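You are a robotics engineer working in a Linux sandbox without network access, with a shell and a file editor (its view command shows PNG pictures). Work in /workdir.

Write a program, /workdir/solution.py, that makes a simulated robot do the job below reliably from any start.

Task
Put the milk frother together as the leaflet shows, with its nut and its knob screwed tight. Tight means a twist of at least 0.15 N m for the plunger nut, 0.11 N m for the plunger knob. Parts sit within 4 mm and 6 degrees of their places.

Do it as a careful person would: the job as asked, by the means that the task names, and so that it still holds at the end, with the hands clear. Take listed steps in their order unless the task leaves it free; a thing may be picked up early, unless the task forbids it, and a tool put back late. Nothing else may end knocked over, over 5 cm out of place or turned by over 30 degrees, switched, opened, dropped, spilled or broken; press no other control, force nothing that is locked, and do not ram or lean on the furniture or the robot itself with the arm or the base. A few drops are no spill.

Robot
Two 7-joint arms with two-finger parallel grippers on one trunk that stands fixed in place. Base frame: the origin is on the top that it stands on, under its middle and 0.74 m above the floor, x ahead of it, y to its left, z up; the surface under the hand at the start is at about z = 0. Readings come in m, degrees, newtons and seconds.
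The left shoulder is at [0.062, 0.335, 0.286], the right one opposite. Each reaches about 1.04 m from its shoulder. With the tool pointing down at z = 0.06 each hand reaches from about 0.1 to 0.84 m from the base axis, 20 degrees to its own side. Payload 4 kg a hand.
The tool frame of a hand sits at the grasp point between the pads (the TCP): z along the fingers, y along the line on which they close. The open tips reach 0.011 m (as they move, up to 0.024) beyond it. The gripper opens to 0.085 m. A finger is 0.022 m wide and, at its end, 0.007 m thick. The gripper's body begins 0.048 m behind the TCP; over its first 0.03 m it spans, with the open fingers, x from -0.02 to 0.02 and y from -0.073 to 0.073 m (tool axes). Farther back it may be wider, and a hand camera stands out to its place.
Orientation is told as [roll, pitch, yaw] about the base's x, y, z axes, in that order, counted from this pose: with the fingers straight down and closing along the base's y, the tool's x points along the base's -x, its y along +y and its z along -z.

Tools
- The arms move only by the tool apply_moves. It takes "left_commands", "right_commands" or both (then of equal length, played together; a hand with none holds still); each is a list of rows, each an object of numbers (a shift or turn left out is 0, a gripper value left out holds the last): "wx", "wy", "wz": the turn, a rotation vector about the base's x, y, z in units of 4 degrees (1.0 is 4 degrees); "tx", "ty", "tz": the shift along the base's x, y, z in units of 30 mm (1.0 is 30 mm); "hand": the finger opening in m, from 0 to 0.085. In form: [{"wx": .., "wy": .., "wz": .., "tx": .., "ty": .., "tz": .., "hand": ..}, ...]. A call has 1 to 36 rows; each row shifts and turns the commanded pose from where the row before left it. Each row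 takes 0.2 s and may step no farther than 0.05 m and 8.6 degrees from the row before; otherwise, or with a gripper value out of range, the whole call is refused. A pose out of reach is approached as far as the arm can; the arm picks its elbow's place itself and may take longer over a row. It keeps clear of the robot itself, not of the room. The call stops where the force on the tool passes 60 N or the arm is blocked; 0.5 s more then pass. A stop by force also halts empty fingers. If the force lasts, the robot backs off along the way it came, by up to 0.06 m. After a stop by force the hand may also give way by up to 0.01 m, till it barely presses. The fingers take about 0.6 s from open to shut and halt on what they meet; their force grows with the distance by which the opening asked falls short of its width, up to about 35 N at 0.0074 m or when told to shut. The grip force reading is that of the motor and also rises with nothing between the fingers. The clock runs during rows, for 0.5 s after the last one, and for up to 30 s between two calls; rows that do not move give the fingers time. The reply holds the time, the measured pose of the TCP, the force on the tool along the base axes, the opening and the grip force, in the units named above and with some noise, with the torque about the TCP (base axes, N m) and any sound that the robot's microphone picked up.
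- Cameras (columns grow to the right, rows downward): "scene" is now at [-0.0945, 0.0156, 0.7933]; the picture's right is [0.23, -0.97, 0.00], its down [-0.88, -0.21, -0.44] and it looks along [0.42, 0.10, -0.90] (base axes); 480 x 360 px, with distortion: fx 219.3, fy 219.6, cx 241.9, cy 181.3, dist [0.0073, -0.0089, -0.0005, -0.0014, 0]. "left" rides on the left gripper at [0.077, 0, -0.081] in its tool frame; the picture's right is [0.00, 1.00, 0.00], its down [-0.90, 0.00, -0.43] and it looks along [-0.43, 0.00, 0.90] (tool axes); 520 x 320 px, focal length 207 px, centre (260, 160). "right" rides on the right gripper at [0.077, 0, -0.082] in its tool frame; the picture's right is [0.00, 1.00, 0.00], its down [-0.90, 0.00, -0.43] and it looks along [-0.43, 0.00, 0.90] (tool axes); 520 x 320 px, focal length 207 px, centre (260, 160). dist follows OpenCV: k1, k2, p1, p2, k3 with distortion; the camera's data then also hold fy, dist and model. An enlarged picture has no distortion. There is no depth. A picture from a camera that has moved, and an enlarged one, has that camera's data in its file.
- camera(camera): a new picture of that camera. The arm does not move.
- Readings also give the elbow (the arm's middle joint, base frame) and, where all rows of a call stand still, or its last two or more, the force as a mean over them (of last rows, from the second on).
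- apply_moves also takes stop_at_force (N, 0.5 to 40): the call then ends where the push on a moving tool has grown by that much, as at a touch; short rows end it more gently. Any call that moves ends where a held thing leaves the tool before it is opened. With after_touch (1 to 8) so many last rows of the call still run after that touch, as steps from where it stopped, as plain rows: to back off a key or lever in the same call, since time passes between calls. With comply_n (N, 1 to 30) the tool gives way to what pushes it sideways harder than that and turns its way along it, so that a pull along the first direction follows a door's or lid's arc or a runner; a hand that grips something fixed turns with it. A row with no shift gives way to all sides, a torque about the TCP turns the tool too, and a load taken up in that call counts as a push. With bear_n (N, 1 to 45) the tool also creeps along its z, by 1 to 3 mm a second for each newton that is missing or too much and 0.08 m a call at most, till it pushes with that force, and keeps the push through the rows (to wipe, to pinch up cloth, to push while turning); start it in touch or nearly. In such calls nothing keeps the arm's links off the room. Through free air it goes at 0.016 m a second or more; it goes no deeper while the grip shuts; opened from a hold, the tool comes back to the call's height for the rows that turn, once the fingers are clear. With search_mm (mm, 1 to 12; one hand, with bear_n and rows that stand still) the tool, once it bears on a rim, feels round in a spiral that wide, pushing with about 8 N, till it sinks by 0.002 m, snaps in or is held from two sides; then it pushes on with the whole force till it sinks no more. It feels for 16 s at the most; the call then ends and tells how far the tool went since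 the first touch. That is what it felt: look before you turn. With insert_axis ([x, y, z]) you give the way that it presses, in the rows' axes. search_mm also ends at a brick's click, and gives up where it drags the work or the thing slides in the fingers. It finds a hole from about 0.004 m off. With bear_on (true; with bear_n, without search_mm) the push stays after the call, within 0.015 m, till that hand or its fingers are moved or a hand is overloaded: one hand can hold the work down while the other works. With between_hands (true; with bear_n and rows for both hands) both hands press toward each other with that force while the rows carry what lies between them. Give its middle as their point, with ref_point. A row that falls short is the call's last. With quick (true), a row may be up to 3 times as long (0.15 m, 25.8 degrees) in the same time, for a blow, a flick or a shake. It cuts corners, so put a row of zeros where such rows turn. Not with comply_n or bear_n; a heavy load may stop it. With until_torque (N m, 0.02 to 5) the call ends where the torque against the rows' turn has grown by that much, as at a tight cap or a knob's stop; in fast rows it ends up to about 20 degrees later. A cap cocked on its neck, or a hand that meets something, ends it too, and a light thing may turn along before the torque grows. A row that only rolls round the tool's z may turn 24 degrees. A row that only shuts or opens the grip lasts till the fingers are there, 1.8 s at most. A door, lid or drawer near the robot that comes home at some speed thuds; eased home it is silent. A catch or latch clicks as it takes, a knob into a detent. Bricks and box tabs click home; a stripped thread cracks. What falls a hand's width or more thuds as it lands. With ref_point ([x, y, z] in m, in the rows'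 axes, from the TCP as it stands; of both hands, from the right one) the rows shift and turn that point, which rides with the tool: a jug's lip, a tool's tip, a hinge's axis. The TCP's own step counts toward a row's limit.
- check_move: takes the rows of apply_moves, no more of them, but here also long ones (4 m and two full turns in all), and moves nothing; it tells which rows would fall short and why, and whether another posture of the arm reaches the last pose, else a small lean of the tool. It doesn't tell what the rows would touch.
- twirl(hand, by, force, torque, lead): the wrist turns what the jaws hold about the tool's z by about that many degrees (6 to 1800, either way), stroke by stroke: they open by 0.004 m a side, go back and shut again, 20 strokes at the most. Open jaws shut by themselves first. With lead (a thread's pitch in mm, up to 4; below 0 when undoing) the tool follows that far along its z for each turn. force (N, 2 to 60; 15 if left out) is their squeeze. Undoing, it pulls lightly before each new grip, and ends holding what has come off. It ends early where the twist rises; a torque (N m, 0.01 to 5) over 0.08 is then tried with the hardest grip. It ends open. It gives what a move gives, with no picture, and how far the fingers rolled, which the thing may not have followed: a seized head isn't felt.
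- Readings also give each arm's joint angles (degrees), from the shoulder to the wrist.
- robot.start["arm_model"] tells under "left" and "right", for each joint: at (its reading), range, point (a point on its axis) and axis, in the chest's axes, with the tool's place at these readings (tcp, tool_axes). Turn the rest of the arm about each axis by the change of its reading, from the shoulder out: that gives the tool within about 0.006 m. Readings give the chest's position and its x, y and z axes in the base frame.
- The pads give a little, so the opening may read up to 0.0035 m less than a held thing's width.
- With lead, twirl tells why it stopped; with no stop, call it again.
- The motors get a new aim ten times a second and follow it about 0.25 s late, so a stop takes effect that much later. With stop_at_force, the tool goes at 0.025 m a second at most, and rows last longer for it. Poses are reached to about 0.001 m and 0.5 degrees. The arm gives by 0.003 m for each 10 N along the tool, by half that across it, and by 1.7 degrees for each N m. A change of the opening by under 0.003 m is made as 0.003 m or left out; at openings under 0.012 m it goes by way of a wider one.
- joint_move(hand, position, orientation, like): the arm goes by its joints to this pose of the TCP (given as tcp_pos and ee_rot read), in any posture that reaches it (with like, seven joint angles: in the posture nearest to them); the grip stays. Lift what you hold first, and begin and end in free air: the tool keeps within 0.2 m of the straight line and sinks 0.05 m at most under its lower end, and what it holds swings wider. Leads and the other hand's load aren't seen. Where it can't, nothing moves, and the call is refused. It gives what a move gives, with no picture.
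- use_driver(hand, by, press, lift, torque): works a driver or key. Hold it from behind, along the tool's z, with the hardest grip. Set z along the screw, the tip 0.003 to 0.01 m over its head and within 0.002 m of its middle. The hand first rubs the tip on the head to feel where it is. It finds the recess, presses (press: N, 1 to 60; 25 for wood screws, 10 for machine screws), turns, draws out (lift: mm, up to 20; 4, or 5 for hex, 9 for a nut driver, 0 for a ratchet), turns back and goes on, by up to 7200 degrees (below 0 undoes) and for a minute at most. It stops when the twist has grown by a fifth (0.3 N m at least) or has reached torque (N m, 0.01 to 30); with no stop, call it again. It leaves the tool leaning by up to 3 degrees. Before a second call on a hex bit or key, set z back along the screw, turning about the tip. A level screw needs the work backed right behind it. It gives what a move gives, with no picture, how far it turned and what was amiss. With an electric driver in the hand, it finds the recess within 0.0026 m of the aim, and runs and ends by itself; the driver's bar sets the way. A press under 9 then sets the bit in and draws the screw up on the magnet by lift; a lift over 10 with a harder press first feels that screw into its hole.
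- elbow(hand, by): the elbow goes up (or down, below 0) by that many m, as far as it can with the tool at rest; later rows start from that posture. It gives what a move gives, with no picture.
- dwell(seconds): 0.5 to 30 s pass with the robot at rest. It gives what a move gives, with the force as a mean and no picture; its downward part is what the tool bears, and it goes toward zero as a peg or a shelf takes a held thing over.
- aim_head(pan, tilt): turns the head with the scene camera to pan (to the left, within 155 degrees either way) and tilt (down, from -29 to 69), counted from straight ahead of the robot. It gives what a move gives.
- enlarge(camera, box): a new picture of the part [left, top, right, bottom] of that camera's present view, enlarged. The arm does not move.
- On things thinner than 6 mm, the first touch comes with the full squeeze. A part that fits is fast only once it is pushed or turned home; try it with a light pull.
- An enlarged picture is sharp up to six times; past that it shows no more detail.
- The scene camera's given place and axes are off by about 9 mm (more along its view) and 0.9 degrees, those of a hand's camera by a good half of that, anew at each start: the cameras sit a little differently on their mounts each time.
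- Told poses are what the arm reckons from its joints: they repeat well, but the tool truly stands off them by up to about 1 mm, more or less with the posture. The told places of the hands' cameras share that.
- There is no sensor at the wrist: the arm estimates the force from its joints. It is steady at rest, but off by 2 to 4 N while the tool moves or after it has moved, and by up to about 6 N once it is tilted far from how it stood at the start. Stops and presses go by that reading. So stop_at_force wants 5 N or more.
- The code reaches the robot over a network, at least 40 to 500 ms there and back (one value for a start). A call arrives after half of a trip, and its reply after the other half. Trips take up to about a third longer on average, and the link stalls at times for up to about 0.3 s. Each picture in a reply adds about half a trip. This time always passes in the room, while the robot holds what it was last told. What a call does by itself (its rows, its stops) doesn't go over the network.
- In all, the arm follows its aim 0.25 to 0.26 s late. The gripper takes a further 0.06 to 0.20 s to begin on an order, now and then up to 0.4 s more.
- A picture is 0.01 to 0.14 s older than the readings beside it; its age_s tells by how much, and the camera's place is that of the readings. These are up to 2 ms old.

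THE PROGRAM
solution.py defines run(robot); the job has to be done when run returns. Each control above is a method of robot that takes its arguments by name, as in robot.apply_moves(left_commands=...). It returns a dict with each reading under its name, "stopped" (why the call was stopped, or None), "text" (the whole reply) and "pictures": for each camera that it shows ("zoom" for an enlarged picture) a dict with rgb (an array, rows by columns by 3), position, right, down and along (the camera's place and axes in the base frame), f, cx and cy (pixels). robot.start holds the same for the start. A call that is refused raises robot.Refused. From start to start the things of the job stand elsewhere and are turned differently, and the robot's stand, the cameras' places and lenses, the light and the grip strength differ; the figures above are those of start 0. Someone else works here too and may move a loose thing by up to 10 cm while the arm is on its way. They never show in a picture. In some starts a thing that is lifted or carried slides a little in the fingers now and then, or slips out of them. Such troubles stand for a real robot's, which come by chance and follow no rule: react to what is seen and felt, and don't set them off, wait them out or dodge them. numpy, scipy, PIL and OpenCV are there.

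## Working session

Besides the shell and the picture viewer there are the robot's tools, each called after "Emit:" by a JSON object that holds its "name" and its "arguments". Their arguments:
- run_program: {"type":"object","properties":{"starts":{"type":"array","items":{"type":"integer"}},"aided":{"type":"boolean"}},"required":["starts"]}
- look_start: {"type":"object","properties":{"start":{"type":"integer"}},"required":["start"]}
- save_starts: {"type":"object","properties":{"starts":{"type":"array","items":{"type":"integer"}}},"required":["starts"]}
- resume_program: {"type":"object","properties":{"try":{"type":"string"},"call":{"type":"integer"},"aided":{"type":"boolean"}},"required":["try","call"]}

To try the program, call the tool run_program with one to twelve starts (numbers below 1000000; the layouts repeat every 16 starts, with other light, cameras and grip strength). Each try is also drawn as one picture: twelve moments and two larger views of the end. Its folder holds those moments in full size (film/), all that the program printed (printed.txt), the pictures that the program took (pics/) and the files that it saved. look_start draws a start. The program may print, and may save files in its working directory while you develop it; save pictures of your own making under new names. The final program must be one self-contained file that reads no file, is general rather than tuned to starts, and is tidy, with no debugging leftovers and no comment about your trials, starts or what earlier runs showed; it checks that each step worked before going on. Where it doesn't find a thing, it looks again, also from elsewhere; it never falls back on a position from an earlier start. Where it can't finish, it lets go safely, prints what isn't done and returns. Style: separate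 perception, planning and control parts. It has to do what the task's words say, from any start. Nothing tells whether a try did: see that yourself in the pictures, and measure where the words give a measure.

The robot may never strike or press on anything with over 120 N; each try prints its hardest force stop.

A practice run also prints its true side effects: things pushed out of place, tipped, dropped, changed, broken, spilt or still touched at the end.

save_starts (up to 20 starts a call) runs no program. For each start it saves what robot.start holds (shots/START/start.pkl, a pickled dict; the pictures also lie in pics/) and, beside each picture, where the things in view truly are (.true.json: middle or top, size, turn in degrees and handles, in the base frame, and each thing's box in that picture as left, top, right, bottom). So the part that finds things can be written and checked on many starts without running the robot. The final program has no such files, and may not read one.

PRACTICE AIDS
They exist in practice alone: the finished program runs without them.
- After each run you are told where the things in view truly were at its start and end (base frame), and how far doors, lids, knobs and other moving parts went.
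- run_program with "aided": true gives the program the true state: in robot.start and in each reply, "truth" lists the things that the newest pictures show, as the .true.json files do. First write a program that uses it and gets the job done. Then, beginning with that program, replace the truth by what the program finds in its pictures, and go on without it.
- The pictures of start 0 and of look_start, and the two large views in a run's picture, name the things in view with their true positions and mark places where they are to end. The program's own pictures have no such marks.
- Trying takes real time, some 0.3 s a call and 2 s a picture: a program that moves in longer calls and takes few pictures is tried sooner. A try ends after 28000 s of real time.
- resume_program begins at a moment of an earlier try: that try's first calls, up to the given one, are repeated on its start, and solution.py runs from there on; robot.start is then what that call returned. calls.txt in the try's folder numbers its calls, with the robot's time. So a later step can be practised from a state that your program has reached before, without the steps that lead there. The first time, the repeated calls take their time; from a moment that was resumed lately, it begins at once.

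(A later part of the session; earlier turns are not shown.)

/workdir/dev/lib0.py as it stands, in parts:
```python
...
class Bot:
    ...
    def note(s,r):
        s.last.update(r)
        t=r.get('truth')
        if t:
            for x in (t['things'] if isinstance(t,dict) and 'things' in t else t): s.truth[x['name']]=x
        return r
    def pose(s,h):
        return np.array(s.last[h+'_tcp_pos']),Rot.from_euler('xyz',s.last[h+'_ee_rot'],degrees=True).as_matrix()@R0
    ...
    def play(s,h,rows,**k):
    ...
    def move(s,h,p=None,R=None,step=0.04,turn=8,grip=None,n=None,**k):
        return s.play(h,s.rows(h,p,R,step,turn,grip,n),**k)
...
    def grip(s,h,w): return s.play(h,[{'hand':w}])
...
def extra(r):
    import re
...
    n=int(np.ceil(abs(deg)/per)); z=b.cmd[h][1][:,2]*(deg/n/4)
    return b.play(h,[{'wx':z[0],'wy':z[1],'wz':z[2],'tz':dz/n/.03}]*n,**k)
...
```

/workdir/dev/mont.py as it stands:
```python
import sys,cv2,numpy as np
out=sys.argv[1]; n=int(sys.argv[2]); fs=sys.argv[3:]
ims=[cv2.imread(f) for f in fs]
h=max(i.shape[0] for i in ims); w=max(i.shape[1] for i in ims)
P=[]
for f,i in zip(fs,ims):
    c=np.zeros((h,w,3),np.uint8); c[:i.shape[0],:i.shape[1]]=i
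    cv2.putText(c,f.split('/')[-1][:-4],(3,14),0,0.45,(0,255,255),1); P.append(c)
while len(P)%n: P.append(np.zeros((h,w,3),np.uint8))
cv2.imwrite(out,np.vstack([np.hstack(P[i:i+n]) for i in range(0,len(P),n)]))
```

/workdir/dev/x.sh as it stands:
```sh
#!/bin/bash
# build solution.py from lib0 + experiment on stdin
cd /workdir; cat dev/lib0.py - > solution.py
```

Emit:
{"name": "resume_program", "arguments": {"try": "runs/012_start4", "call": 151, "aided": true}}

```text
start 4: the program ran to its end; ended at 449 s after 85 calls; force stops 0; side effects: fr knob is still touched; picture: runs/014_start4/film.png
truly, at the start (base frame, m): frother jug middle [0.329, 0.135, 0.063], turned -135.0 degrees; plunger middle [0.419, 0.179, 0.085], turned -135.0 degrees; coarse sieve middle [0.483, 0.243, 0.016], turned -135.0 degrees; fine sieve middle [0.437, 0.322, 0.016], turned 56.0 degrees; sieve spacer middle [0.365, 0.294, 0.016], turned 131.0 degrees; frother lid middle [0.275, 0.032, 0.024], turned -101.0 degrees; plunger nut middle [0.24, -0.062, 0.017], turned -123.0 degrees; plunger knob middle [0.137, -0.082, 0.013], turned 140.0 degrees; frother leaflet middle [0.514, -0.048, 0.133], turned -141.0 degrees; green board middle [0.315, 0.148, 0.005], turned -135.0 degrees
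truly, at the end (base frame, m): frother jug middle [0.329, 0.135, 0.063], turned -135.0 degrees; plunger middle [0.316, 0.149, 0.089], turned -159.0 degrees; frother lid middle [0.316, 0.148, 0.121], turned -102.0 degrees; plunger knob middle [0.316, 0.149, 0.187], turned -111.0 degrees; green board middle [0.316, 0.148, 0.005], turned -135.0 degrees; frother leaflet middle [0.514, -0.048, 0.133], turned -141.0 degrees
72, 0.261, 0.054], 'yaw': -156.0, 'tilt': 0, 'foot_top_z': [0.047, 0.061]}
 t 379.3 left [0.4719, 0.2712, 0.0639] err [0.9 0.2 7.5] [0.3, -50.6, -90.2] F [1.1, 1.3, 17.3] T [-0.01, 0.47, 0.04] o 0.0252 g 23.8 q [-22.9, 51.1, 1.5, 106.3, -54.0, 63.0, -22.5]

    truth plunger {'centre': [0.472, 0.261, 0.085], 'yaw': -157.0, 'tilt': 0, 'foot_top_z': [0.01, 0.16]}
    truth plunger nut {'centre': [0.472, 0.261, 0.054], 'yaw': -161.0, 'tilt': 0, 'foot_top_z': [0.047, 0.061]}
 t 381.8 left [0.4728, 0.2716, 0.0639] err [0.9 0.7 7.5] [-0.1, -50.5, -94.8] F [0.3, -0.7, 19.1] T [0.26, 0.35, -0.05] o 0.0252 g 23.3 q [-21.4, 52.2, 1.9, 102.1, -50.0, 66.3, -24.2]

    truth plunger {'centre': [0.472, 0.262, 0.085], 'yaw': -160.0, 'tilt': 0, 'foot_top_z': [0.01, 0.16]}
    truth plunger nut {'centre': [0.472, 0.262, 0.054], 'yaw': -166.0, 'tilt': 0, 'foot_top_z': [0.047, 0.061]}
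STOPPED stopped in row 25 (left hand): the force on the tool changed by as much as was asked; the commanded pose now lies on the row's line, as far along as the tool got
    truth plunger {'centre': [0.316, 0.149, 0.089], 'yaw': -159.0, 'tilt': 0, 'foot_top_z': [0.014, 0.164]}
lid t 419.3 left [0.2756, 0.0316, 0.0505] err [ 0.6 -0.4  0.5] [0.1, 0.1, 100.0] F [-0.1, 0.3, 0.6] T [0.02, 0.1, 0.05] o 0.0224 g 23.3 q [45.6, 33.3, -11.2, 120.4, 13.1, 27.4, 13.3]
STOPPED stopped in row 18 (left hand): the force on the tool changed by as much as was asked; the commanded pose now lies on the row's line, as far along as the tool got
lid on t 428.2 left [0.3159, 0.148, 0.1472] err [0. 0. 0.] [0.0, 0.0, 100.0] F [0.3, 1.0, 1.4] T [-0.07, 0.18, -0.08] o 0.0224 g 23.0 q [26.9, 15.1, -10.0, 123.7, 4.0, 41.4, 40.4]
    truth frother lid {'centre': [0.316, 0.148, 0.121], 'yaw': -102.0, 'tilt': 0, 'foot_top_z': [0.107, 0.134]}
    truth plunger {'centre': [0.316, 0.149, 0.089], 'yaw': -159.0, 'tilt': 0, 'foot_top_z': [0.014, 0.164]}
knob t 438.3 left [0.137, -0.0815, 0.0269] err [ 0.   0.5 -0.1] [-0.2, 0.0, 149.9] F [1.3, 1.1, 1.2] T [-0.13, 0.22, 0.03] o 0.0293 g 23.5 q [88.4, 39.6, 13.2, 112.0, -16.5, 30.3, -33.7]
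    truth plunger knob {'centre': [0.316, 0.148, 0.197], 'yaw': 139.0, 'tilt': 0, 'foot_top_z': [0.184, 0.21]}
 t 448.7 left [0.3162, 0.1497, 0.2006] err [0.2 0.7 0.6] [0.3, -0.1, -100.2] F [0.1, 1.9, 0.8] T [-0.04, 0.04, 0.22] o 0.0293 g 24.1 q [76.5, 10.3, 48.3, 120.2, -9.6, 53.0, -102.7]
    truth plunger knob {'centre': [0.316, 0.149, 0.187], 'yaw': -111.0, 'tilt': 1, 'foot_top_z': [0.174, 0.2]}
```

```bash
cd /workdir; cat runs/014*/printed.txt | grep . | cut -c1-165 | head -28; tail -1 runs/014*/calls.txt
```

```text
 t 325.7 left [0.3163, 0.1488, 0.25] err [ 0.3 -0.2  0. ] [0.2, -0.2, 100.2] F [0.8, 1.0, 0.4] T [-0.02, 0.17, 0.09] o 0.03 g 0.2 q [37.4, 4.9, 2.5, 112.6, -0.2, 62.
STOPPED stopped in row 6 (left hand): the force on the tool changed by as much as was asked; the commanded pose now lies on the row's line, as far along as the tool 
    truth plunger {'centre': [0.471, 0.261, 0.085], 'yaw': -156.0, 'tilt': 0, 'foot_top_z': [0.01, 0.16]}
    truth plunger nut {'centre': [0.471, 0.261, 0.054], 'yaw': -131.0, 'tilt': 0, 'foot_top_z': [0.047, 0.061]}
 t 350.9 left [0.4603, 0.2809, 0.2447] err [ 0.8 -0.  -0.6] [0.3, -50.1, -60.1] F [0.7, 1.4, -0.6] T [0.01, 0.14, -0.21] o 0.0504 g 0.0 q [-27.4, 17.0, 2.3, 124.2, -
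 t 354.2 left [0.4594, 0.2806, 0.0756] err [-0.1 -0.3  0.3] [0.3, -50.1, -60.2] F [0.3, 2.4, 0.8] T [0.22, 0.26, -0.11] o 0.0504 g 0.0 q [-30.7, 44.3, -1.8, 130.9, -
 t 358.2 left [0.4665, 0.2699, 0.0643] err [ 0.5  0.3 -0.1] [-0.2, -50.1, -59.7] F [0.9, 1.1, 0.5] T [0.32, 0.17, 0.03] o 0.0252 g 23.9 q [-29.0, 46.4, -2.7, 130.4, 
    truth plunger {'centre': [0.472, 0.261, 0.085], 'yaw': -156.0, 'tilt': 0, 'foot_top_z': [0.01, 0.16]}
    truth plunger nut {'centre': [0.472, 0.261, 0.054], 'yaw': -131.0, 'tilt': 0, 'foot_top_z': [0.047, 0.061]}
 t 359.9 left [0.4665, 0.2699, 0.0643] err [0.5 0.3 1.9] [-0.2, -50.1, -59.7] F [0.2, 1.5, 5.4] T [0.35, 0.23, 0.03] o 0.0252 g 24.3 q [-29.0, 46.4, -2.7, 130.3, -89
 t 361.2 left [0.4665, 0.2699, 0.0643] err [0.5 0.3 3.9] [-0.2, -50.2, -59.8] F [-0.5, 1.9, 10.4] T [0.36, 0.28, 0.04] o 0.0252 g 23.9 q [-29.0, 46.5, -2.7, 130.3, -
 t 362.5 left [0.4665, 0.2699, 0.0642] err [0.5 0.3 5.8] [-0.1, -50.4, -59.8] F [-1.3, 2.4, 15.1] T [0.3, 0.26, 0.04] o 0.0252 g 23.6 q [-29.2, 46.6, -2.7, 130.3, -9
 t 363.9 left [0.4663, 0.2699, 0.0644] err [0.3 0.3 8. ] [0.1, -50.6, -60.1] F [-2.0, 3.0, 19.7] T [0.19, 0.24, 0.03] o 0.0252 g 24.0 q [-29.3, 46.8, -2.7, 130.4, -9
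 t 366.1 left [0.4673, 0.2702, 0.0641] err [0.5 0.2 7.7] [0.3, -50.7, -65.2] F [-1.6, 3.2, 20.3] T [0.26, 0.35, -0.14] o 0.0252 g 23.8 q [-28.9, 47.1, -2.1, 126.5, -
    truth plunger {'centre': [0.472, 0.261, 0.085], 'yaw': -156.0, 'tilt': 0, 'foot_top_z': [0.01, 0.16]}
    truth plunger nut {'centre': [0.472, 0.261, 0.054], 'yaw': -136.0, 'tilt': 0, 'foot_top_z': [0.047, 0.061]}
 t 368.7 left [0.4682, 0.2706, 0.0641] err [0.6 0.2 7.7] [0.3, -50.7, -70.1] F [-2.9, 3.8, 18.8] T [0.08, 0.24, 0.06] o 0.0252 g 23.5 q [-28.1, 47.6, -1.3, 122.6, -7
    truth plunger {'centre': [0.472, 0.261, 0.085], 'yaw': -156.0, 'tilt': 0, 'foot_top_z': [0.01, 0.16]}
    truth plunger nut {'centre': [0.472, 0.261, 0.054], 'yaw': -141.0, 'tilt': 0, 'foot_top_z': [0.047, 0.061]}
 t 371.5 left [0.469, 0.2708, 0.0642] err [0.6 0.2 7.8] [0.2, -50.7, -75.3] F [-2.2, 0.8, 18.8] T [0.19, 0.25, 0.12] o 0.0252 g 23.6 q [-26.8, 48.3, -0.4, 118.3, -68
    truth plunger {'centre': [0.472, 0.261, 0.085], 'yaw': -156.0, 'tilt': 0, 'foot_top_z': [0.01, 0.16]}
    truth plunger nut {'centre': [0.472, 0.261, 0.054], 'yaw': -146.0, 'tilt': 0, 'foot_top_z': [0.047, 0.061]}
 t 374.1 left [0.4698, 0.2707, 0.064] err [ 0.5 -0.1  7.6] [0.2, -50.7, -80.0] F [-1.7, 2.0, 17.2] T [0.09, 0.22, 0.03] o 0.0252 g 23.5 q [-25.6, 49.1, 0.4, 114.4, -
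    truth plunger {'centre': [0.472, 0.261, 0.085], 'yaw': -156.0, 'tilt': 0, 'foot_top_z': [0.01, 0.16]}
    truth plunger nut {'centre': [0.472, 0.261, 0.054], 'yaw': -151.0, 'tilt': 0, 'foot_top_z': [0.047, 0.061]}
 t 376.7 left [0.4708, 0.2708, 0.064] err [ 0.7 -0.1  7.6] [0.1, -50.7, -85.0] F [0.3, 0.5, 18.0] T [0.14, 0.27, 0.04] o 0.0252 g 24.1 q [-24.2, 50.1, 1.0, 110.3, -5
    truth plunger {'centre': [0.472, 0.261, 0.085], 'yaw': -156.0, 'tilt': 0, 'foot_top_z': [0.01, 0.16]}
    truth plunger nut {'centre': [0.472, 0.261, 0.054], 'yaw': -156.0, 'tilt': 0, 'foot_top_z': [0.047, 0.061]}
236 448.9 s camera
```

```bash
cd /workdir; dev/x.sh <<'E'
def run(robot):
    b=Bot(robot); A,B='left','right'; b.note(robot.dwell(seconds=.5)); b.cmd={h:b.pose(h) for h in(A,B)}
    J=np.array([.316,.149,0])
    def st(tag):
        b.note(robot.enlarge(camera=A,box=[170,130,350,240])); k=b.truth['plunger knob']; p=b.truth['plunger']; L=b.last
        print(tag,'z',L[A+'_tcp_pos'][2],'yaw',L[A+'_ee_rot'][2],'Fz',L[A+'_wrist_force'][2],'knob',k['centre'],k['yaw'],'pl',p['yaw'],'rel',(k['yaw']-p['yaw'])%360,'jug',b.truth['frother jug']['yaw'],'q7',L[A+'_joint angles'][6])
        return p['yaw']
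    def turn(n,deg,**k):
        T=[];F=[]
        for i in range(n):
            r=spin(b,A,deg,**k); T.append(r[A+'_torque'][2]); F.append(r[A+'_wrist_force'][2])
            if 'heard' in r['text']: print(extra(r))
        print('   Tz',T,'mean %.3f'%np.mean(T),'F %.1f'%np.mean(F))
    turn(5,6); turn(5,-6)
    b.move(A,J+[0,0,.2]); b.move(A,J+[0,0,.17],step=.002,stop_at_force=6); y=st('touch')
    for i in range(12):
        spin(b,A,160-b.last[A+'_joint angles'][6],bear_n=5); y2=st('stroke')
        if abs(y2-y)>25 and i: break
        y=y2; b.grip(A,.04); spin(b,A,-300); b.grip(A,0)
    b.grip(A,.04); spin(b,A,-300); b.grip(A,0); st('regrip')
    for i in range(4):
        b.play(A,[{'tz':-.002/.03},{},{}]); turn(6,6); st('press')
    b.grip(A,.04); b.by(A,[0,0,.008]); spin(b,A,-150); b.move(A,J+[0,0,b.truth['plunger knob']['centre'][2]+.014]); b.grip(A,0)
    S=np.array([.45,.26,0]); z=b.pose(A)[0][2]
    b.move(A,J+[0,0,z+.125],step=.02); b.move(A,S+[0,0,z+.125],step=.03); b.move(A,S+[0,0,z+.005],step=.02); turn(5,6)
    b.move(A,S+[0,0,z-.02],step=.002,stop_at_force=6); st('board')
    for i in range(4):
        b.play(A,[{'tz':-.002/.03},{},{}]); turn(6,6); st('press')
E
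```

```text
(no output)
```

Emit:
{"name": "resume_program", "arguments": {"try": "runs/014_start4", "call": 236, "aided": true}}

```text
start 4: the program ran to its end; ended at 583 s after 104 calls; force stops 0; side effects: fr knob is still touched; picture: runs/015_start4/film.png
truly, at the start (base frame, m): frother jug middle [0.329, 0.135, 0.063], turned -135.0 degrees; plunger middle [0.419, 0.179, 0.085], turned -135.0 degrees; coarse sieve middle [0.483, 0.243, 0.016], turned -135.0 degrees; fine sieve middle [0.437, 0.322, 0.016], turned 56.0 degrees; sieve spacer middle [0.365, 0.294, 0.016], turned 131.0 degrees; frother lid middle [0.275, 0.032, 0.024], turned -101.0 degrees; plunger nut middle [0.24, -0.062, 0.017], turned -123.0 degrees; plunger knob middle [0.137, -0.082, 0.013], turned 140.0 degrees; frother leaflet middle [0.514, -0.048, 0.133], turned -141.0 degrees; green board middle [0.315, 0.148, 0.005], turned -135.0 degrees
truly, at the end (base frame, m): frother jug middle [0.33, 0.135, 0.063], turned -136.0 degrees; plunger middle [0.45, 0.26, 0.085], turned 129.0 degrees; coarse sieve middle [0.45, 0.26, 0.019], turned 89.0 degrees; fine sieve middle [0.45, 0.26, 0.041], turned -75.0 degrees; frother lid middle [0.451, 0.259, 0.074], turned -141.0 degrees; plunger knob middle [0.45, 0.26, 0.166], turned 91.0 degrees; green board middle [0.316, 0.148, 0.005], turned -135.0 degrees; frother leaflet middle [0.514, -0.048, 0.133], turned -141.0 degrees
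   Tz [0.06, 0.0, 0.03, 0.04, -0.01] mean 0.024 F 0.7
   Tz [0.13, 0.07, 0.09, 0.05, 0.05] mean 0.078 F -0.7
STOPPED stopped in row 10 (left hand): the force on the tool changed by as much as was asked; the commanded pose now lies on the row's line, as far along as the tool got
touch z 0.1856 yaw -100.1 Fz 1.5 knob [0.317, 0.149, 0.172] -112.0 pl -160.0 rel 48.0 jug -135.0 q7 -100.3
stroke z 0.1843 yaw -0.6 Fz 5.0 knob [0.317, 0.149, 0.171] -13.0 pl -174.0 rel 161.0 jug -135.0 q7 145.6
stroke z 0.1816 yaw -2.0 Fz 3.6 knob [0.317, 0.149, 0.171] 46.0 pl 171.0 rel 235.0 jug -135.0 q7 144.2
regrip z 0.1805 yaw -61.9 Fz 1.2 knob [0.317, 0.148, 0.171] 46.0 pl 171.0 rel 235.0 jug -135.0 q7 -142.4
   Tz [-0.03, 0.03, 0.12, 0.04, 0.15, -0.04] mean 0.045 F 5.8
press z 0.1802 yaw -97.6 Fz 6.7 knob [0.317, 0.148, 0.17] 10.0 pl 168.0 rel 202.0 jug -135.0 q7 -108.2
   Tz [0.06, 0.11, -0.01, -0.06, -0.01, 0.0] mean 0.015 F 7.7
press z 0.1799 yaw -133.7 Fz 7.1 knob [0.317, 0.148, 0.17] -26.0 pl 168.0 rel 166.0 jug -136.0 q7 -73.9
   Tz [0.01, -0.04, -0.04, 0.07, 0.07, 0.04] mean 0.018 F 10.5
press z 0.1788 yaw -169.8 Fz 7.3 knob [0.317, 0.148, 0.17] -62.0 pl 167.0 rel 131.0 jug -136.0 q7 -40.2
   Tz [0.06, 0.2, 0.07, 0.11, 0.09, 0.1] mean 0.105 F 11.4
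press z 0.1766 yaw 154.1 Fz 9.6 knob [0.317, 0.148, 0.17] -98.0 pl 167.0 rel 95.0 jug -136.0 q7 -5.6
   Tz [0.08, 0.06, -0.07, -0.04, 0.05] mean 0.016 F -0.4
STOPPED stopped in row 7 (left hand): the force on the tool changed by as much as was asked; the commanded pose now lies on the row's line, as far along as the tool got
board z 0.1787 yaw -86.2 Fz -1.6 knob [0.451, 0.26, 0.166] -128.0 pl 137.0 rel 95.0 jug -136.0 q7 -88.7
   Tz [-0.05, 0.06, 0.01, 0.09, 0.02, -0.14] mean -0.002 F 4.7
press z 0.1785 yaw -121.8 Fz 4.6 knob [0.45, 0.26, 0.166] -164.0 pl 129.0 rel 67.0 jug -136.0 q7 -57.1
   Tz [0.01, 0.07, 0.07, 0.06, -0.01, -0.12] mean 0.013 F 8.6
press z 0.1784 yaw -157.9 Fz 8.5 knob [0.45, 0.26, 0.166] 160.0 pl 129.0 rel 31.0 jug -136.0 q7 -25.0
   Tz [0.01, 0.04, 0.09, -0.06, -0.09, -0.07] mean -0.013 F 10.4
press z 0.1774 yaw 165.9 Fz 9.5 knob [0.45, 0.26, 0.166] 125.0 pl 129.0 rel 356.0 jug -136.0 q7 7.1
   Tz [0.09, 0.02, -0.06, 0.06, 0.03, 0.03] mean 0.028 F 11.4
press z 0.1757 yaw 129.9 Fz 10.0 knob [0.45, 0.26, 0.166] 91.0 pl 129.0 rel 322.0 jug -136.0 q7 39.1
```

```bash
cd /workdir; cat runs/015*/printed.txt | grep . | cut -c1-165 | head -22; tail -1 runs/015*/calls.txt
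```

```text
   Tz [0.06, 0.0, 0.03, 0.04, -0.01] mean 0.024 F 0.7
   Tz [0.13, 0.07, 0.09, 0.05, 0.05] mean 0.078 F -0.7
STOPPED stopped in row 10 (left hand): the force on the tool changed by as much as was asked; the commanded pose now lies on the row's line, as far along as the tool
touch z 0.1856 yaw -100.1 Fz 1.5 knob [0.317, 0.149, 0.172] -112.0 pl -160.0 rel 48.0 jug -135.0 q7 -100.3
stroke z 0.1843 yaw -0.6 Fz 5.0 knob [0.317, 0.149, 0.171] -13.0 pl -174.0 rel 161.0 jug -135.0 q7 145.6
stroke z 0.1816 yaw -2.0 Fz 3.6 knob [0.317, 0.149, 0.171] 46.0 pl 171.0 rel 235.0 jug -135.0 q7 144.2
regrip z 0.1805 yaw -61.9 Fz 1.2 knob [0.317, 0.148, 0.171] 46.0 pl 171.0 rel 235.0 jug -135.0 q7 -142.4
   Tz [-0.03, 0.03, 0.12, 0.04, 0.15, -0.04] mean 0.045 F 5.8
press z 0.1802 yaw -97.6 Fz 6.7 knob [0.317, 0.148, 0.17] 10.0 pl 168.0 rel 202.0 jug -135.0 q7 -108.2
   Tz [0.06, 0.11, -0.01, -0.06, -0.01, 0.0] mean 0.015 F 7.7
press z 0.1799 yaw -133.7 Fz 7.1 knob [0.317, 0.148, 0.17] -26.0 pl 168.0 rel 166.0 jug -136.0 q7 -73.9
   Tz [0.01, -0.04, -0.04, 0.07, 0.07, 0.04] mean 0.018 F 10.5
press z 0.1788 yaw -169.8 Fz 7.3 knob [0.317, 0.148, 0.17] -62.0 pl 167.0 rel 131.0 jug -136.0 q7 -40.2
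   Tz [0.06, 0.2, 0.07, 0.11, 0.09, 0.1] mean 0.105 F 11.4
press z 0.1766 yaw 154.1 Fz 9.6 knob [0.317, 0.148, 0.17] -98.0 pl 167.0 rel 95.0 jug -136.0 q7 -5.6
   Tz [0.08, 0.06, -0.07, -0.04, 0.05] mean 0.016 F -0.4
STOPPED stopped in row 7 (left hand): the force on the tool changed by as much as was asked; the commanded pose now lies on the row's line, as far along as the tool 
board z 0.1787 yaw -86.2 Fz -1.6 knob [0.451, 0.26, 0.166] -128.0 pl 137.0 rel 95.0 jug -136.0 q7 -88.7
   Tz [-0.05, 0.06, 0.01, 0.09, 0.02, -0.14] mean -0.002 F 4.7
press z 0.1785 yaw -121.8 Fz 4.6 knob [0.45, 0.26, 0.166] -164.0 pl 129.0 rel 67.0 jug -136.0 q7 -57.1
   Tz [0.01, 0.07, 0.07, 0.06, -0.01, -0.12] mean 0.013 F 8.6
press z 0.1784 yaw -157.9 Fz 8.5 knob [0.45, 0.26, 0.166] 160.0 pl 129.0 rel 31.0 jug -136.0 q7 -25.0
340 582.5 s enlarge
```

```bash
cd /workdir; cat > dev/exp_head.py <<'E'
def tools(b,robot,A):
    def st(tag):
        b.note(robot.enlarge(camera=A,box=[130,130,390,290])); k=b.truth['plunger knob']; p=b.truth['plunger']; L=b.last
        print(tag,'z',L[A+'_tcp_pos'][2],'yaw',L[A+'_ee_rot'][2],'Fz',L[A+'_wrist_force'][2],'o',L[A+'_opening'],'g',L[A+'_grip_force'],'knob',k['centre'],k['yaw'],'pl',p['yaw'],'rel',(k['yaw']-p['yaw'])%360,'jug',b.truth['frother jug']['yaw'],'q7',L[A+'_joint angles'][6])
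        return p['yaw']
    def turn(n,deg,**k):
        T=[];F=[]
        for i in range(n):
            r=spin(b,A,deg,**k); T.append(r[A+'_torque'][2]); F.append(r[A+'_wrist_force'][2])
            if 'heard' in r['text']: print(extra(r))
        print('   Tz',T,'mean %.3f'%np.mean(T),'F %.1f'%np.mean(F))
    return st,turn
E
(cat dev/exp_head.py; cat <<'E'
def run(robot):
    b=Bot(robot); A,B='left','right'; b.note(robot.dwell(seconds=.5)); b.cmd={h:b.pose(h) for h in(A,B)}
    st,turn=tools(b,robot,A); S=np.array([.4503,.26,0]); zc=.164
    for d in (.02,.032,.038,.044,.052):
        b.grip(A,.045); b.move(A,S+[0,0,zc-d+.024]); b.grip(A,0); st('depth %.3f'%d); F=[]
        for i in range(6):
            r=b.play(A,[{'tz':-.002/.03},{}]); F.append((r[A+'_wrist_force'][2],r[A+'_tcp_pos'][2],r[A+'_opening']))
        print('   ',F)
    y=st('')
    for i in range(8):
        b.grip(A,.04); b.move(A,S+[0,0,zc+.008-.0008*i]); spin(b,A,-150-b.last[A+'_joint angles'][6]); b.grip(A,0)
        spin(b,A,300,dz=-.002); y2=st('stroke')
        if abs((y2-y+180)%360-180)>30: break
        y=y2
E
) | dev/x.sh
```

```text
(no output)
```

Emit:
{"name": "resume_program", "arguments": {"try": "runs/015_start4", "call": 340, "aided": true}}

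```text
start 4: the program ran to its end; ended at 678 s after 64 calls; force stops 0; side effects: fr knob is still touched; picture: runs/016_start4/film.png
truly, at the start (base frame, m): frother jug middle [0.329, 0.135, 0.063], turned -135.0 degrees; plunger middle [0.419, 0.179, 0.085], turned -135.0 degrees; coarse sieve middle [0.483, 0.243, 0.016], turned -135.0 degrees; fine sieve middle [0.437, 0.322, 0.016], turned 56.0 degrees; sieve spacer middle [0.365, 0.294, 0.016], turned 131.0 degrees; frother lid middle [0.275, 0.032, 0.024], turned -101.0 degrees; plunger nut middle [0.24, -0.062, 0.017], turned -123.0 degrees; plunger knob middle [0.137, -0.082, 0.013], turned 140.0 degrees; frother leaflet middle [0.514, -0.048, 0.133], turned -141.0 degrees; green board middle [0.315, 0.148, 0.005], turned -135.0 degrees
truly, at the end (base frame, m): frother jug middle [0.33, 0.135, 0.063], turned -136.0 degrees; plunger middle [0.45, 0.261, 0.085], turned 84.0 degrees; coarse sieve middle [0.451, 0.261, 0.019], turned 44.0 degrees; fine sieve middle [0.451, 0.261, 0.041], turned -120.0 degrees; frother lid middle [0.45, 0.26, 0.074], turned 175.0 degrees; plunger knob middle [0.45, 0.261, 0.164], turned -132.0 degrees; green board middle [0.316, 0.148, 0.005], turned -135.0 degrees; frother leaflet middle [0.514, -0.048, 0.133], turned -141.0 degrees
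depth 0.020 z 0.1632 yaw 129.9 Fz 1.1 o 0.0293 g 24.3 knob [0.45, 0.26, 0.166] 91.0 pl 129.0 rel 322.0 jug -136.0 q7 39.2
    [(5.4, 0.1632, 0.0293), (9.8, 0.1632, 0.0293), (12.9, 0.163, 0.0293), (12.7, 0.1609, 0.0293), (12.0, 0.1586, 0.0293), (11.6, 0.1564, 0.03)]
depth 0.032 z 0.1548 yaw 129.8 Fz 2.8 o 0.03 g 21.9 knob [0.45, 0.26, 0.166] 91.0 pl 129.0 rel 322.0 jug -136.0 q7 39.1
    [(7.2, 0.1518, 0.0308), (2.2, 0.1472, 0.0284), (4.5, 0.1468, 0.0293), (3.6, 0.1438, 0.0288), (5.6, 0.1436, 0.0288), (3.6, 0.1403, 0.0239)]
depth 0.038 z 0.1441 yaw 130.1 Fz 1.7 o 0.028 g 14.8 knob [0.451, 0.261, 0.167] 108.0 pl 146.0 rel 322.0 jug -136.0 q7 38.7
    [(1.1, 0.1427, 0.028), (3.6, 0.1427, 0.028), (4.6, 0.1402, 0.0239), (9.5, 0.1401, 0.0239), (13.8, 0.1401, 0.0239), (17.4, 0.1399, 0.0239)]
depth 0.044 z 0.1388 yaw 130.1 Fz 2.6 o 0.0244 g 16.3 knob [0.45, 0.261, 0.166] 108.0 pl 146.0 rel 322.0 jug -136.0 q7 38.6
    [(6.9, 0.1388, 0.0244), (11.2, 0.1388, 0.0244), (15.5, 0.1388, 0.0244), (19.7, 0.1389, 0.0244), (23.0, 0.1388, 0.0244), (27.3, 0.1387, 0.0244)]
depth 0.052 z 0.1309 yaw 130.1 Fz 0.9 o 0.0312 g 14.3 knob [0.45, 0.261, 0.166] 107.0 pl 146.0 rel 321.0 jug -136.0 q7 38.6
    [(5.2, 0.1309, 0.0312), (9.7, 0.1309, 0.0312), (14.1, 0.1308, 0.0312), (18.3, 0.1308, 0.0312), (22.2, 0.1309, 0.0312), (25.7, 0.1308, 0.0312)]
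 z 0.1308 yaw 130.1 Fz 25.7 o 0.0312 g 14.1 knob [0.451, 0.261, 0.166] 107.0 pl 146.0 rel 321.0 jug -136.0 q7 38.8
stroke z 0.166 yaw 18.7 Fz 8.7 o 0.0295 g 23.8 knob [0.45, 0.261, 0.165] 168.0 pl 116.0 rel 52.0 jug -136.0 q7 135.7
stroke z 0.1637 yaw 4.2 Fz 8.3 o 0.0293 g 23.4 knob [0.45, 0.261, 0.164] -132.0 pl 84.0 rel 144.0 jug -136.0 q7 146.8
```

```bash
cd /workdir; tail -1 runs/016*/calls.txt; P=runs/016_start4/pics; python3 dev/mont.py dev/m.png 3 $(ls $P/*zoom.png | tail -n +1 | sort | awk -F/ '{split($4,a,"_"); if (a[1]+0>340) print}' | head -6)
```

```text
404 677.9 s enlarge
```

```bash
cd /workdir; ls; ls dev runs; cat dev/lib0.py; cat dev/exp_head.py; cat dev/x.sh
```

```text
dev
pics
runs
shots
solution.py
start0
dev:
dry.py
exp_head.py
lib0.py
m.png
mont.py
ortho.py
sheet.py
sheet0.png
sheet1.png
t1.py
x.sh

runs:
002_start1
003_start1
004_start1
005_start1
006_start4
007_start4
008_start4
009_start4
010_start4
011_start4
012_start4
013_start4
014_start4
015_start4
016_start4
import numpy as np, cv2, pickle, math
from scipy.spatial.transform import Rotation as Rot
R0=np.diag([-1.,1,-1])
np.set_printoptions(precision=4,suppress=True,linewidth=160)
def unit(v): v=np.asarray(v,float); return v/np.linalg.norm(v)
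def rv(axis,deg): return Rot.from_rotvec(unit(axis)*np.radians(deg)).as_matrix()
def down(yaw): return rv([0,0,1],yaw)@R0
def frame(z,xhint):
    z=unit(z); x=unit(np.asarray(xhint,float)-z*np.dot(z,xhint)); return np.c_[x,np.cross(z,x),z]
def rpy(R): return Rot.from_matrix(R@R0).as_euler('xyz',degrees=True)
class Bot:
    def __init__(s,robot):
        s.r=robot; s.last=dict(robot.start); s.truth={}; s.note(robot.start); s.n=0; s.cmd={h:s.pose(h) for h in('left','right')}
    def note(s,r):
        s.last.update(r)
        t=r.get('truth')
        if t:
            for x in (t['things'] if isinstance(t,dict) and 'things' in t else t): s.truth[x['name']]=x
        return r
    def pose(s,h):
        return np.array(s.last[h+'_tcp_pos']),Rot.from_euler('xyz',s.last[h+'_ee_rot'],degrees=True).as_matrix()@R0
    def rows(s,h,p=None,R=None,step=0.04,turn=8,grip=None,n=None):
        p0,Ra=s.cmd[h]
        d=np.zeros(3) if p is None else np.asarray(p,float)-p0
        w=np.zeros(3) if R is None else np.degrees(Rot.from_matrix(R@Ra.T).as_rotvec())
        n=n or max(1,int(np.ceil(max(np.linalg.norm(d)/step,np.linalg.norm(w)/turn))))
        row=dict(zip(('tx','ty','tz','wx','wy','wz'),map(float,np.r_[d/n/.03,w/n/4])))
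        if grip is not None: row['hand']=grip
        return [dict(row) for _ in range(n)]
    def play(s,h,rows,**k):
        for i in range(0,len(rows),36):
            r=s.note(s.r.apply_moves(**{h+'_commands':rows[i:i+36]},**k))
            p,R=s.cmd[h]
            for w in rows[i:i+36]:
                p=p+.03*np.array([w.get(a,0) for a in('tx','ty','tz')]); R=Rot.from_rotvec(np.radians(4)*np.array([w.get(a,0) for a in('wx','wy','wz')])).as_matrix()@R
            s.cmd[h]=p,R
            if r['stopped'] or 'bear_n' in k or 'ref_point' in k or 'comply_n' in k: s.cmd[h]=s.pose(h)
            if r['stopped']: print('STOPPED',r['stopped']); break
        return r
    def move(s,h,p=None,R=None,step=0.04,turn=8,grip=None,n=None,**k):
        return s.play(h,s.rows(h,p,R,step,turn,grip,n),**k)
    def by(s,h,d,**k): return s.move(h,s.cmd[h][0]+np.asarray(d,float),**k)
    def grip(s,h,w): return s.play(h,[{'hand':w}])
    def jm(s,h,p,R,like=None):
        k={} if like is None else {'like':[float(a) for a in like]}
        r=s.note(s.r.joint_move(hand=h,position=[float(a) for a in p],orientation=[float(a) for a in rpy(R)],**k)); s.cmd[h]=np.array(p,float),R; return r
    def show(s,h,tag=''):
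        L=s.last; print(tag,'t',L['time'],h,L[h+'_tcp_pos'],'err',np.round((s.pose(h)[0]-s.cmd[h][0])*1e3,1),L[h+'_ee_rot'],'F',L[h+'_wrist_force'],'T',L[h+'_torque'],'o',L[h+'_opening'],'g',L[h+'_grip_force'],'q',L[h+'_joint angles'])
    def pic(s,c): return s.note(s.r.camera(camera=c))['pictures'][c]
    def cam(s,c):
        if c=='scene':
            p=s.r.start['pictures']['scene']; return p['position'],np.c_[p['right'],p['down'],p['along']],p['f'],p['cx'],p['cy'],480,360
        p,R=s.pose(c)
        return p+R@np.array([.077,0,-.0815]),R@np.array([[0,1,0],[-.9013,0,-.4332],[-.4332,0,.9013]]).T,206.8,260,160,520,320
    def zoom(s,c,P,k=6):
        o,R,f,cx,cy,W,H=s.cam(c); q=R.T@(np.asarray(P)-o); u=cx+f*q[0]/q[2]; v=cy+f*q[1]/q[2]
        w,h=W/k/2,H/k/2; u=np.clip(u,w,W-w); v=np.clip(v,h,H-h)
        return s.note(s.r.enlarge(camera=c,box=[float(u-w),float(v-h),float(u+w),float(v+h)]))['pictures']['zoom']
class Kin:
    def __init__(s,start,h):
        m=start['arm_model'][h]; c=np.array(start['chest position'])
        s.at=np.array(m['at']); s.rng=np.array(m['range']); s.pt=np.array(m['point'])+c
        s.ax=np.array(m['axis']); s.ax/=np.linalg.norm(s.ax,axis=1)[:,None]
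        s.tcp=np.array(m['tcp'])+c; s.R=np.array(m['tool_axes']).T; s.h=h
    def fk(s,q):
        q=np.atleast_2d(q); N=len(q); R=np.tile(np.eye(3),(N,1,1)); t=np.zeros((N,3)); P=[];A=[]
        for j in range(7):
            P.append(R@s.pt[j]+t); A.append(R@s.ax[j])
            Rj=Rot.from_rotvec(np.radians(q[:,j]-s.at[j])[:,None]*s.ax[j]).as_matrix()
            t=t+np.einsum('nij,nj->ni',R,s.pt[j]-Rj@s.pt[j]); R=R@Rj
        return R@s.tcp+t,R@s.R,np.stack(P,1),np.stack(A,1)
    def ik(s,p,R,q,w=np.array([1,1,0,1,1,1,1.]),it=40):
        q=np.array(np.atleast_2d(q),float)
        for _ in range(it):
            pp,RR,P,A=s.fk(q)
            e=np.c_[p-pp,.3*Rot.from_matrix(R@RR.transpose(0,2,1)).as_rotvec()]
            J=np.concatenate([np.cross(A,pp[:,None]-P),.3*A],2).transpose(0,2,1)*w
            d=w*np.einsum('nij,ni->nj',J,np.linalg.solve(J@J.transpose(0,2,1)+1e-4*np.eye(6),e[...,None])[...,0])
            d*=np.minimum(1,.4/(np.abs(d).max(1)+1e-9))[:,None]
            q+=np.degrees(d)
            if np.abs(e).max()<1e-4: break
        q=(q+180)%360-180
        ok=(np.linalg.norm(e,axis=1)<1e-3)&(q>=s.rng[:,0]).all(1)&(q<=s.rng[:,1]).all(1)
        return q,ok
    def solve(s,p,R,q3=0):
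        w=np.asarray(p)-.31*R[:,2]-s.pt[1]; az=np.degrees(np.arctan2(w[1],w[0]))*s.ax[0][2]
        seeds=[[az,20,q3,100,q5,q6,q7] for q5,q6 in((0,60),(0,-60),(70,60),(-70,60)) for q7 in(-120,0,120)]
        q,ok=s.ik(np.asarray(p),R,seeds); q=q[ok]
        q=q[np.abs((q[:,0]-az+180)%360-180)<80]
        return q[np.argsort(np.abs(q[:,4]))]
def goto(b,h,p,R,q3=0):
    q=Kin(b.r.start if 'arm_model' in b.r.start else MODEL,h).solve(p,R,q3)
    if not len(q): raise RuntimeError('no ik %s %s'%(h,p))
    return b.jm(h,p,R,q[0])
def yaw_for(b,h,p,q7=0):
    k=Kin(b.r.start if 'arm_model' in b.r.start else MODEL,h); w=np.asarray(p)-k.pt[1]
    return np.degrees(np.arctan2(w[1],w[0]))+180+q7*k.ax[0][2]
MODEL={'arm_model': {'left': {'at': [-14.9, 9.78, -38.94, 90.07, 6.19, 82.32, 155.53], 'range': [[-175.0, 175.0], [-126.0, 126.0], [-175.0, 175.0], [2.0, 145.0], [-175.0, 175.0], [-117.0, 117.0], [-175.0, 175.0]], 'point': [[0.06, 0.33, -0.1283], [0.0586, 0.3352, 0.0], [0.0915, 0.3505, 0.2074], [0.1235, 0.3539, 0.4154], [0.309, 0.2626, 0.3883], [0.4045, 0.219, 0.3742], [0.4045, 0.2188, 0.2067]], 'axis': [[0.0, 0.0, -1.0], [-0.2571, 0.9664, 0.0], [0.1641, 0.0437, 0.9855], [0.3985, 0.9109, -0.1067], [0.9022, -0.4103, -0.1332], [0.414, 0.9103, 0.0002], [0.0005, 0.0, -1.0]], 'slides': [False, False, False, False, False, False, False], 'tcp': [0.4046, 0.2188, 0.0647], 'tool_axes': [[-1.0, -0.0002, -0.0005], [-0.0002, 1.0, 0.0], [0.0005, 0.0, -1.0]]}, 'right': {'at': [-3.53, 19.11, -41.16, 83.6, 12.56, 81.98, 142.16], 'range': [[-175.0, 175.0], [-126.0, 126.0], [-175.0, 175.0], [2.0, 145.0], [-175.0, 175.0], [-117.0, 117.0], [-175.0, 175.0]], 'point': [[0.06, -0.33, -0.1283], [0.0597, -0.3354, 0.0], [0.128, -0.346, 0.1988], [0.1931, -0.3452, 0.399], [0.3525, -0.2136, 0.3712], [0.4353,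 -0.1492, 0.3565], [0.4351, -0.149, 0.189]], 'axis': [[0.0, 0.0, 1.0], [0.0616, 0.9981, 0.0], [-0.3268, 0.0202, -0.9449], [-0.5744, 0.7897, 0.2155], [-0.7823, -0.6071, 0.1396], [-0.613, 0.7901, 0.0002], [0.0003, -0.0001, 1.0]], 'slides': [False, False, False, False, False, False, False], 'tcp': [0.4351, -0.149, 0.047], 'tool_axes': [[-1.0, 0.0006, 0.0003], [0.0006, 1.0, 0.0001], [-0.0003, 0.0001, -1.0]]}}, 'chest position': [0.0002, -0.0, 0.2858]}

def extra(r):
    import re
    return ' | '.join(l for l in r['text'].split('\n') if not re.match(r'(time|left_|right_|chest|head|(left|right) joints allow)',l))
def tr(b,*names):
    for n in names:
        t=b.truth.get(n); print('    truth',n,t and {k:v for k,v in t.items() if k not in('name','size','box')})
def jugxy(t):
    a=np.radians(t['yaw']+90); return np.r_[np.array(t['centre'][:2])-.019*np.array([np.cos(a),np.sin(a)]),0]
def side(az,tilt,up=-1):
    a,t=np.radians([az,tilt]); return frame([np.cos(a)*np.cos(t),np.sin(a)*np.cos(t),-np.sin(t)],[0,0,up])
def spin(b,h,deg,dz=0,per=8.5,**k):
    n=int(np.ceil(abs(deg)/per)); z=b.cmd[h][1][:,2]*(deg/n/4)
    return b.play(h,[{'wx':z[0],'wy':z[1],'wz':z[2],'tz':dz/n/.03}]*n,**k)
class Dry:
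    """kinematic stand-in for dry runs"""
    def __init__(s,q,truth):
        s.k={h:Kin(MODEL,h) for h in q}; s.q={h:np.array(q[h],float) for h in q}; s.truth=truth; s.start=dict(s.rep(),**MODEL)
    def rep(s):
        d={'stopped':None,'text':'','time':0,'truth':s.truth,'pictures':{'zoom':0,'left':0,'right':0,'scene':0}}
        for h in s.q:
            p,R,_,_=s.k[h].fk(s.q[h]); d.update({h+'_tcp_pos':p[0].round(4),h+'_ee_rot':rpy(R[0]).round(2),h+'_joint angles':s.q[h].round(0),h+'_wrist_force':[0,0,0],h+'_torque':[0,0,0],h+'_opening':0,h+'_grip_force':0})
        return d
    def apply_moves(s,**k):
        for h in s.q:
            if h+'_commands' in k:
                p,R,_,_=s.k[h].fk(s.q[h]); p=p[0];R=R[0]
                for w in k[h+'_commands']:
                    p=p+.03*np.array([w.get(a,0) for a in('tx','ty','tz')]); R=Rot.from_rotvec(np.radians(4)*np.array([w.get(a,0) for a in('wx','wy','wz')])).as_matrix()@R
                    q,ok=s.k[h].ik(p,R,s.q[h],w=np.ones(7))
                    if not ok[0] or np.abs(q[0]-s.q[h]).max()>14: print('!!! LIMIT/FAST',h,q[0].round(),np.abs(q[0]-s.q[h]).max().round())
                    s.q[h]=q[0]
        return s.rep()
    def joint_move(s,hand,position,orientation,like): s.q[hand]=np.array(like); return s.rep()
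    def __getattr__(s,n): return lambda **k:s.rep()
def tools(b,robot,A):
    def st(tag):
        b.note(robot.enlarge(camera=A,box=[130,130,390,290])); k=b.truth['plunger knob']; p=b.truth['plunger']; L=b.last
        print(tag,'z',L[A+'_tcp_pos'][2],'yaw',L[A+'_ee_rot'][2],'Fz',L[A+'_wrist_force'][2],'o',L[A+'_opening'],'g',L[A+'_grip_force'],'knob',k['centre'],k['yaw'],'pl',p['yaw'],'rel',(k['yaw']-p['yaw'])%360,'jug',b.truth['frother jug']['yaw'],'q7',L[A+'_joint angles'][6])
        return p['yaw']
    def turn(n,deg,**k):
        T=[];F=[]
        for i in range(n):
            r=spin(b,A,deg,**k); T.append(r[A+'_torque'][2]); F.append(r[A+'_wrist_force'][2])
            if 'heard' in r['text']: print(extra(r))
        print('   Tz',T,'mean %.3f'%np.mean(T),'F %.1f'%np.mean(F))
    return st,turn
#!/bin/bash
# build solution.py from lib0 + experiment on stdin
cd /workdir; cat dev/lib0.py - > solution.py
```

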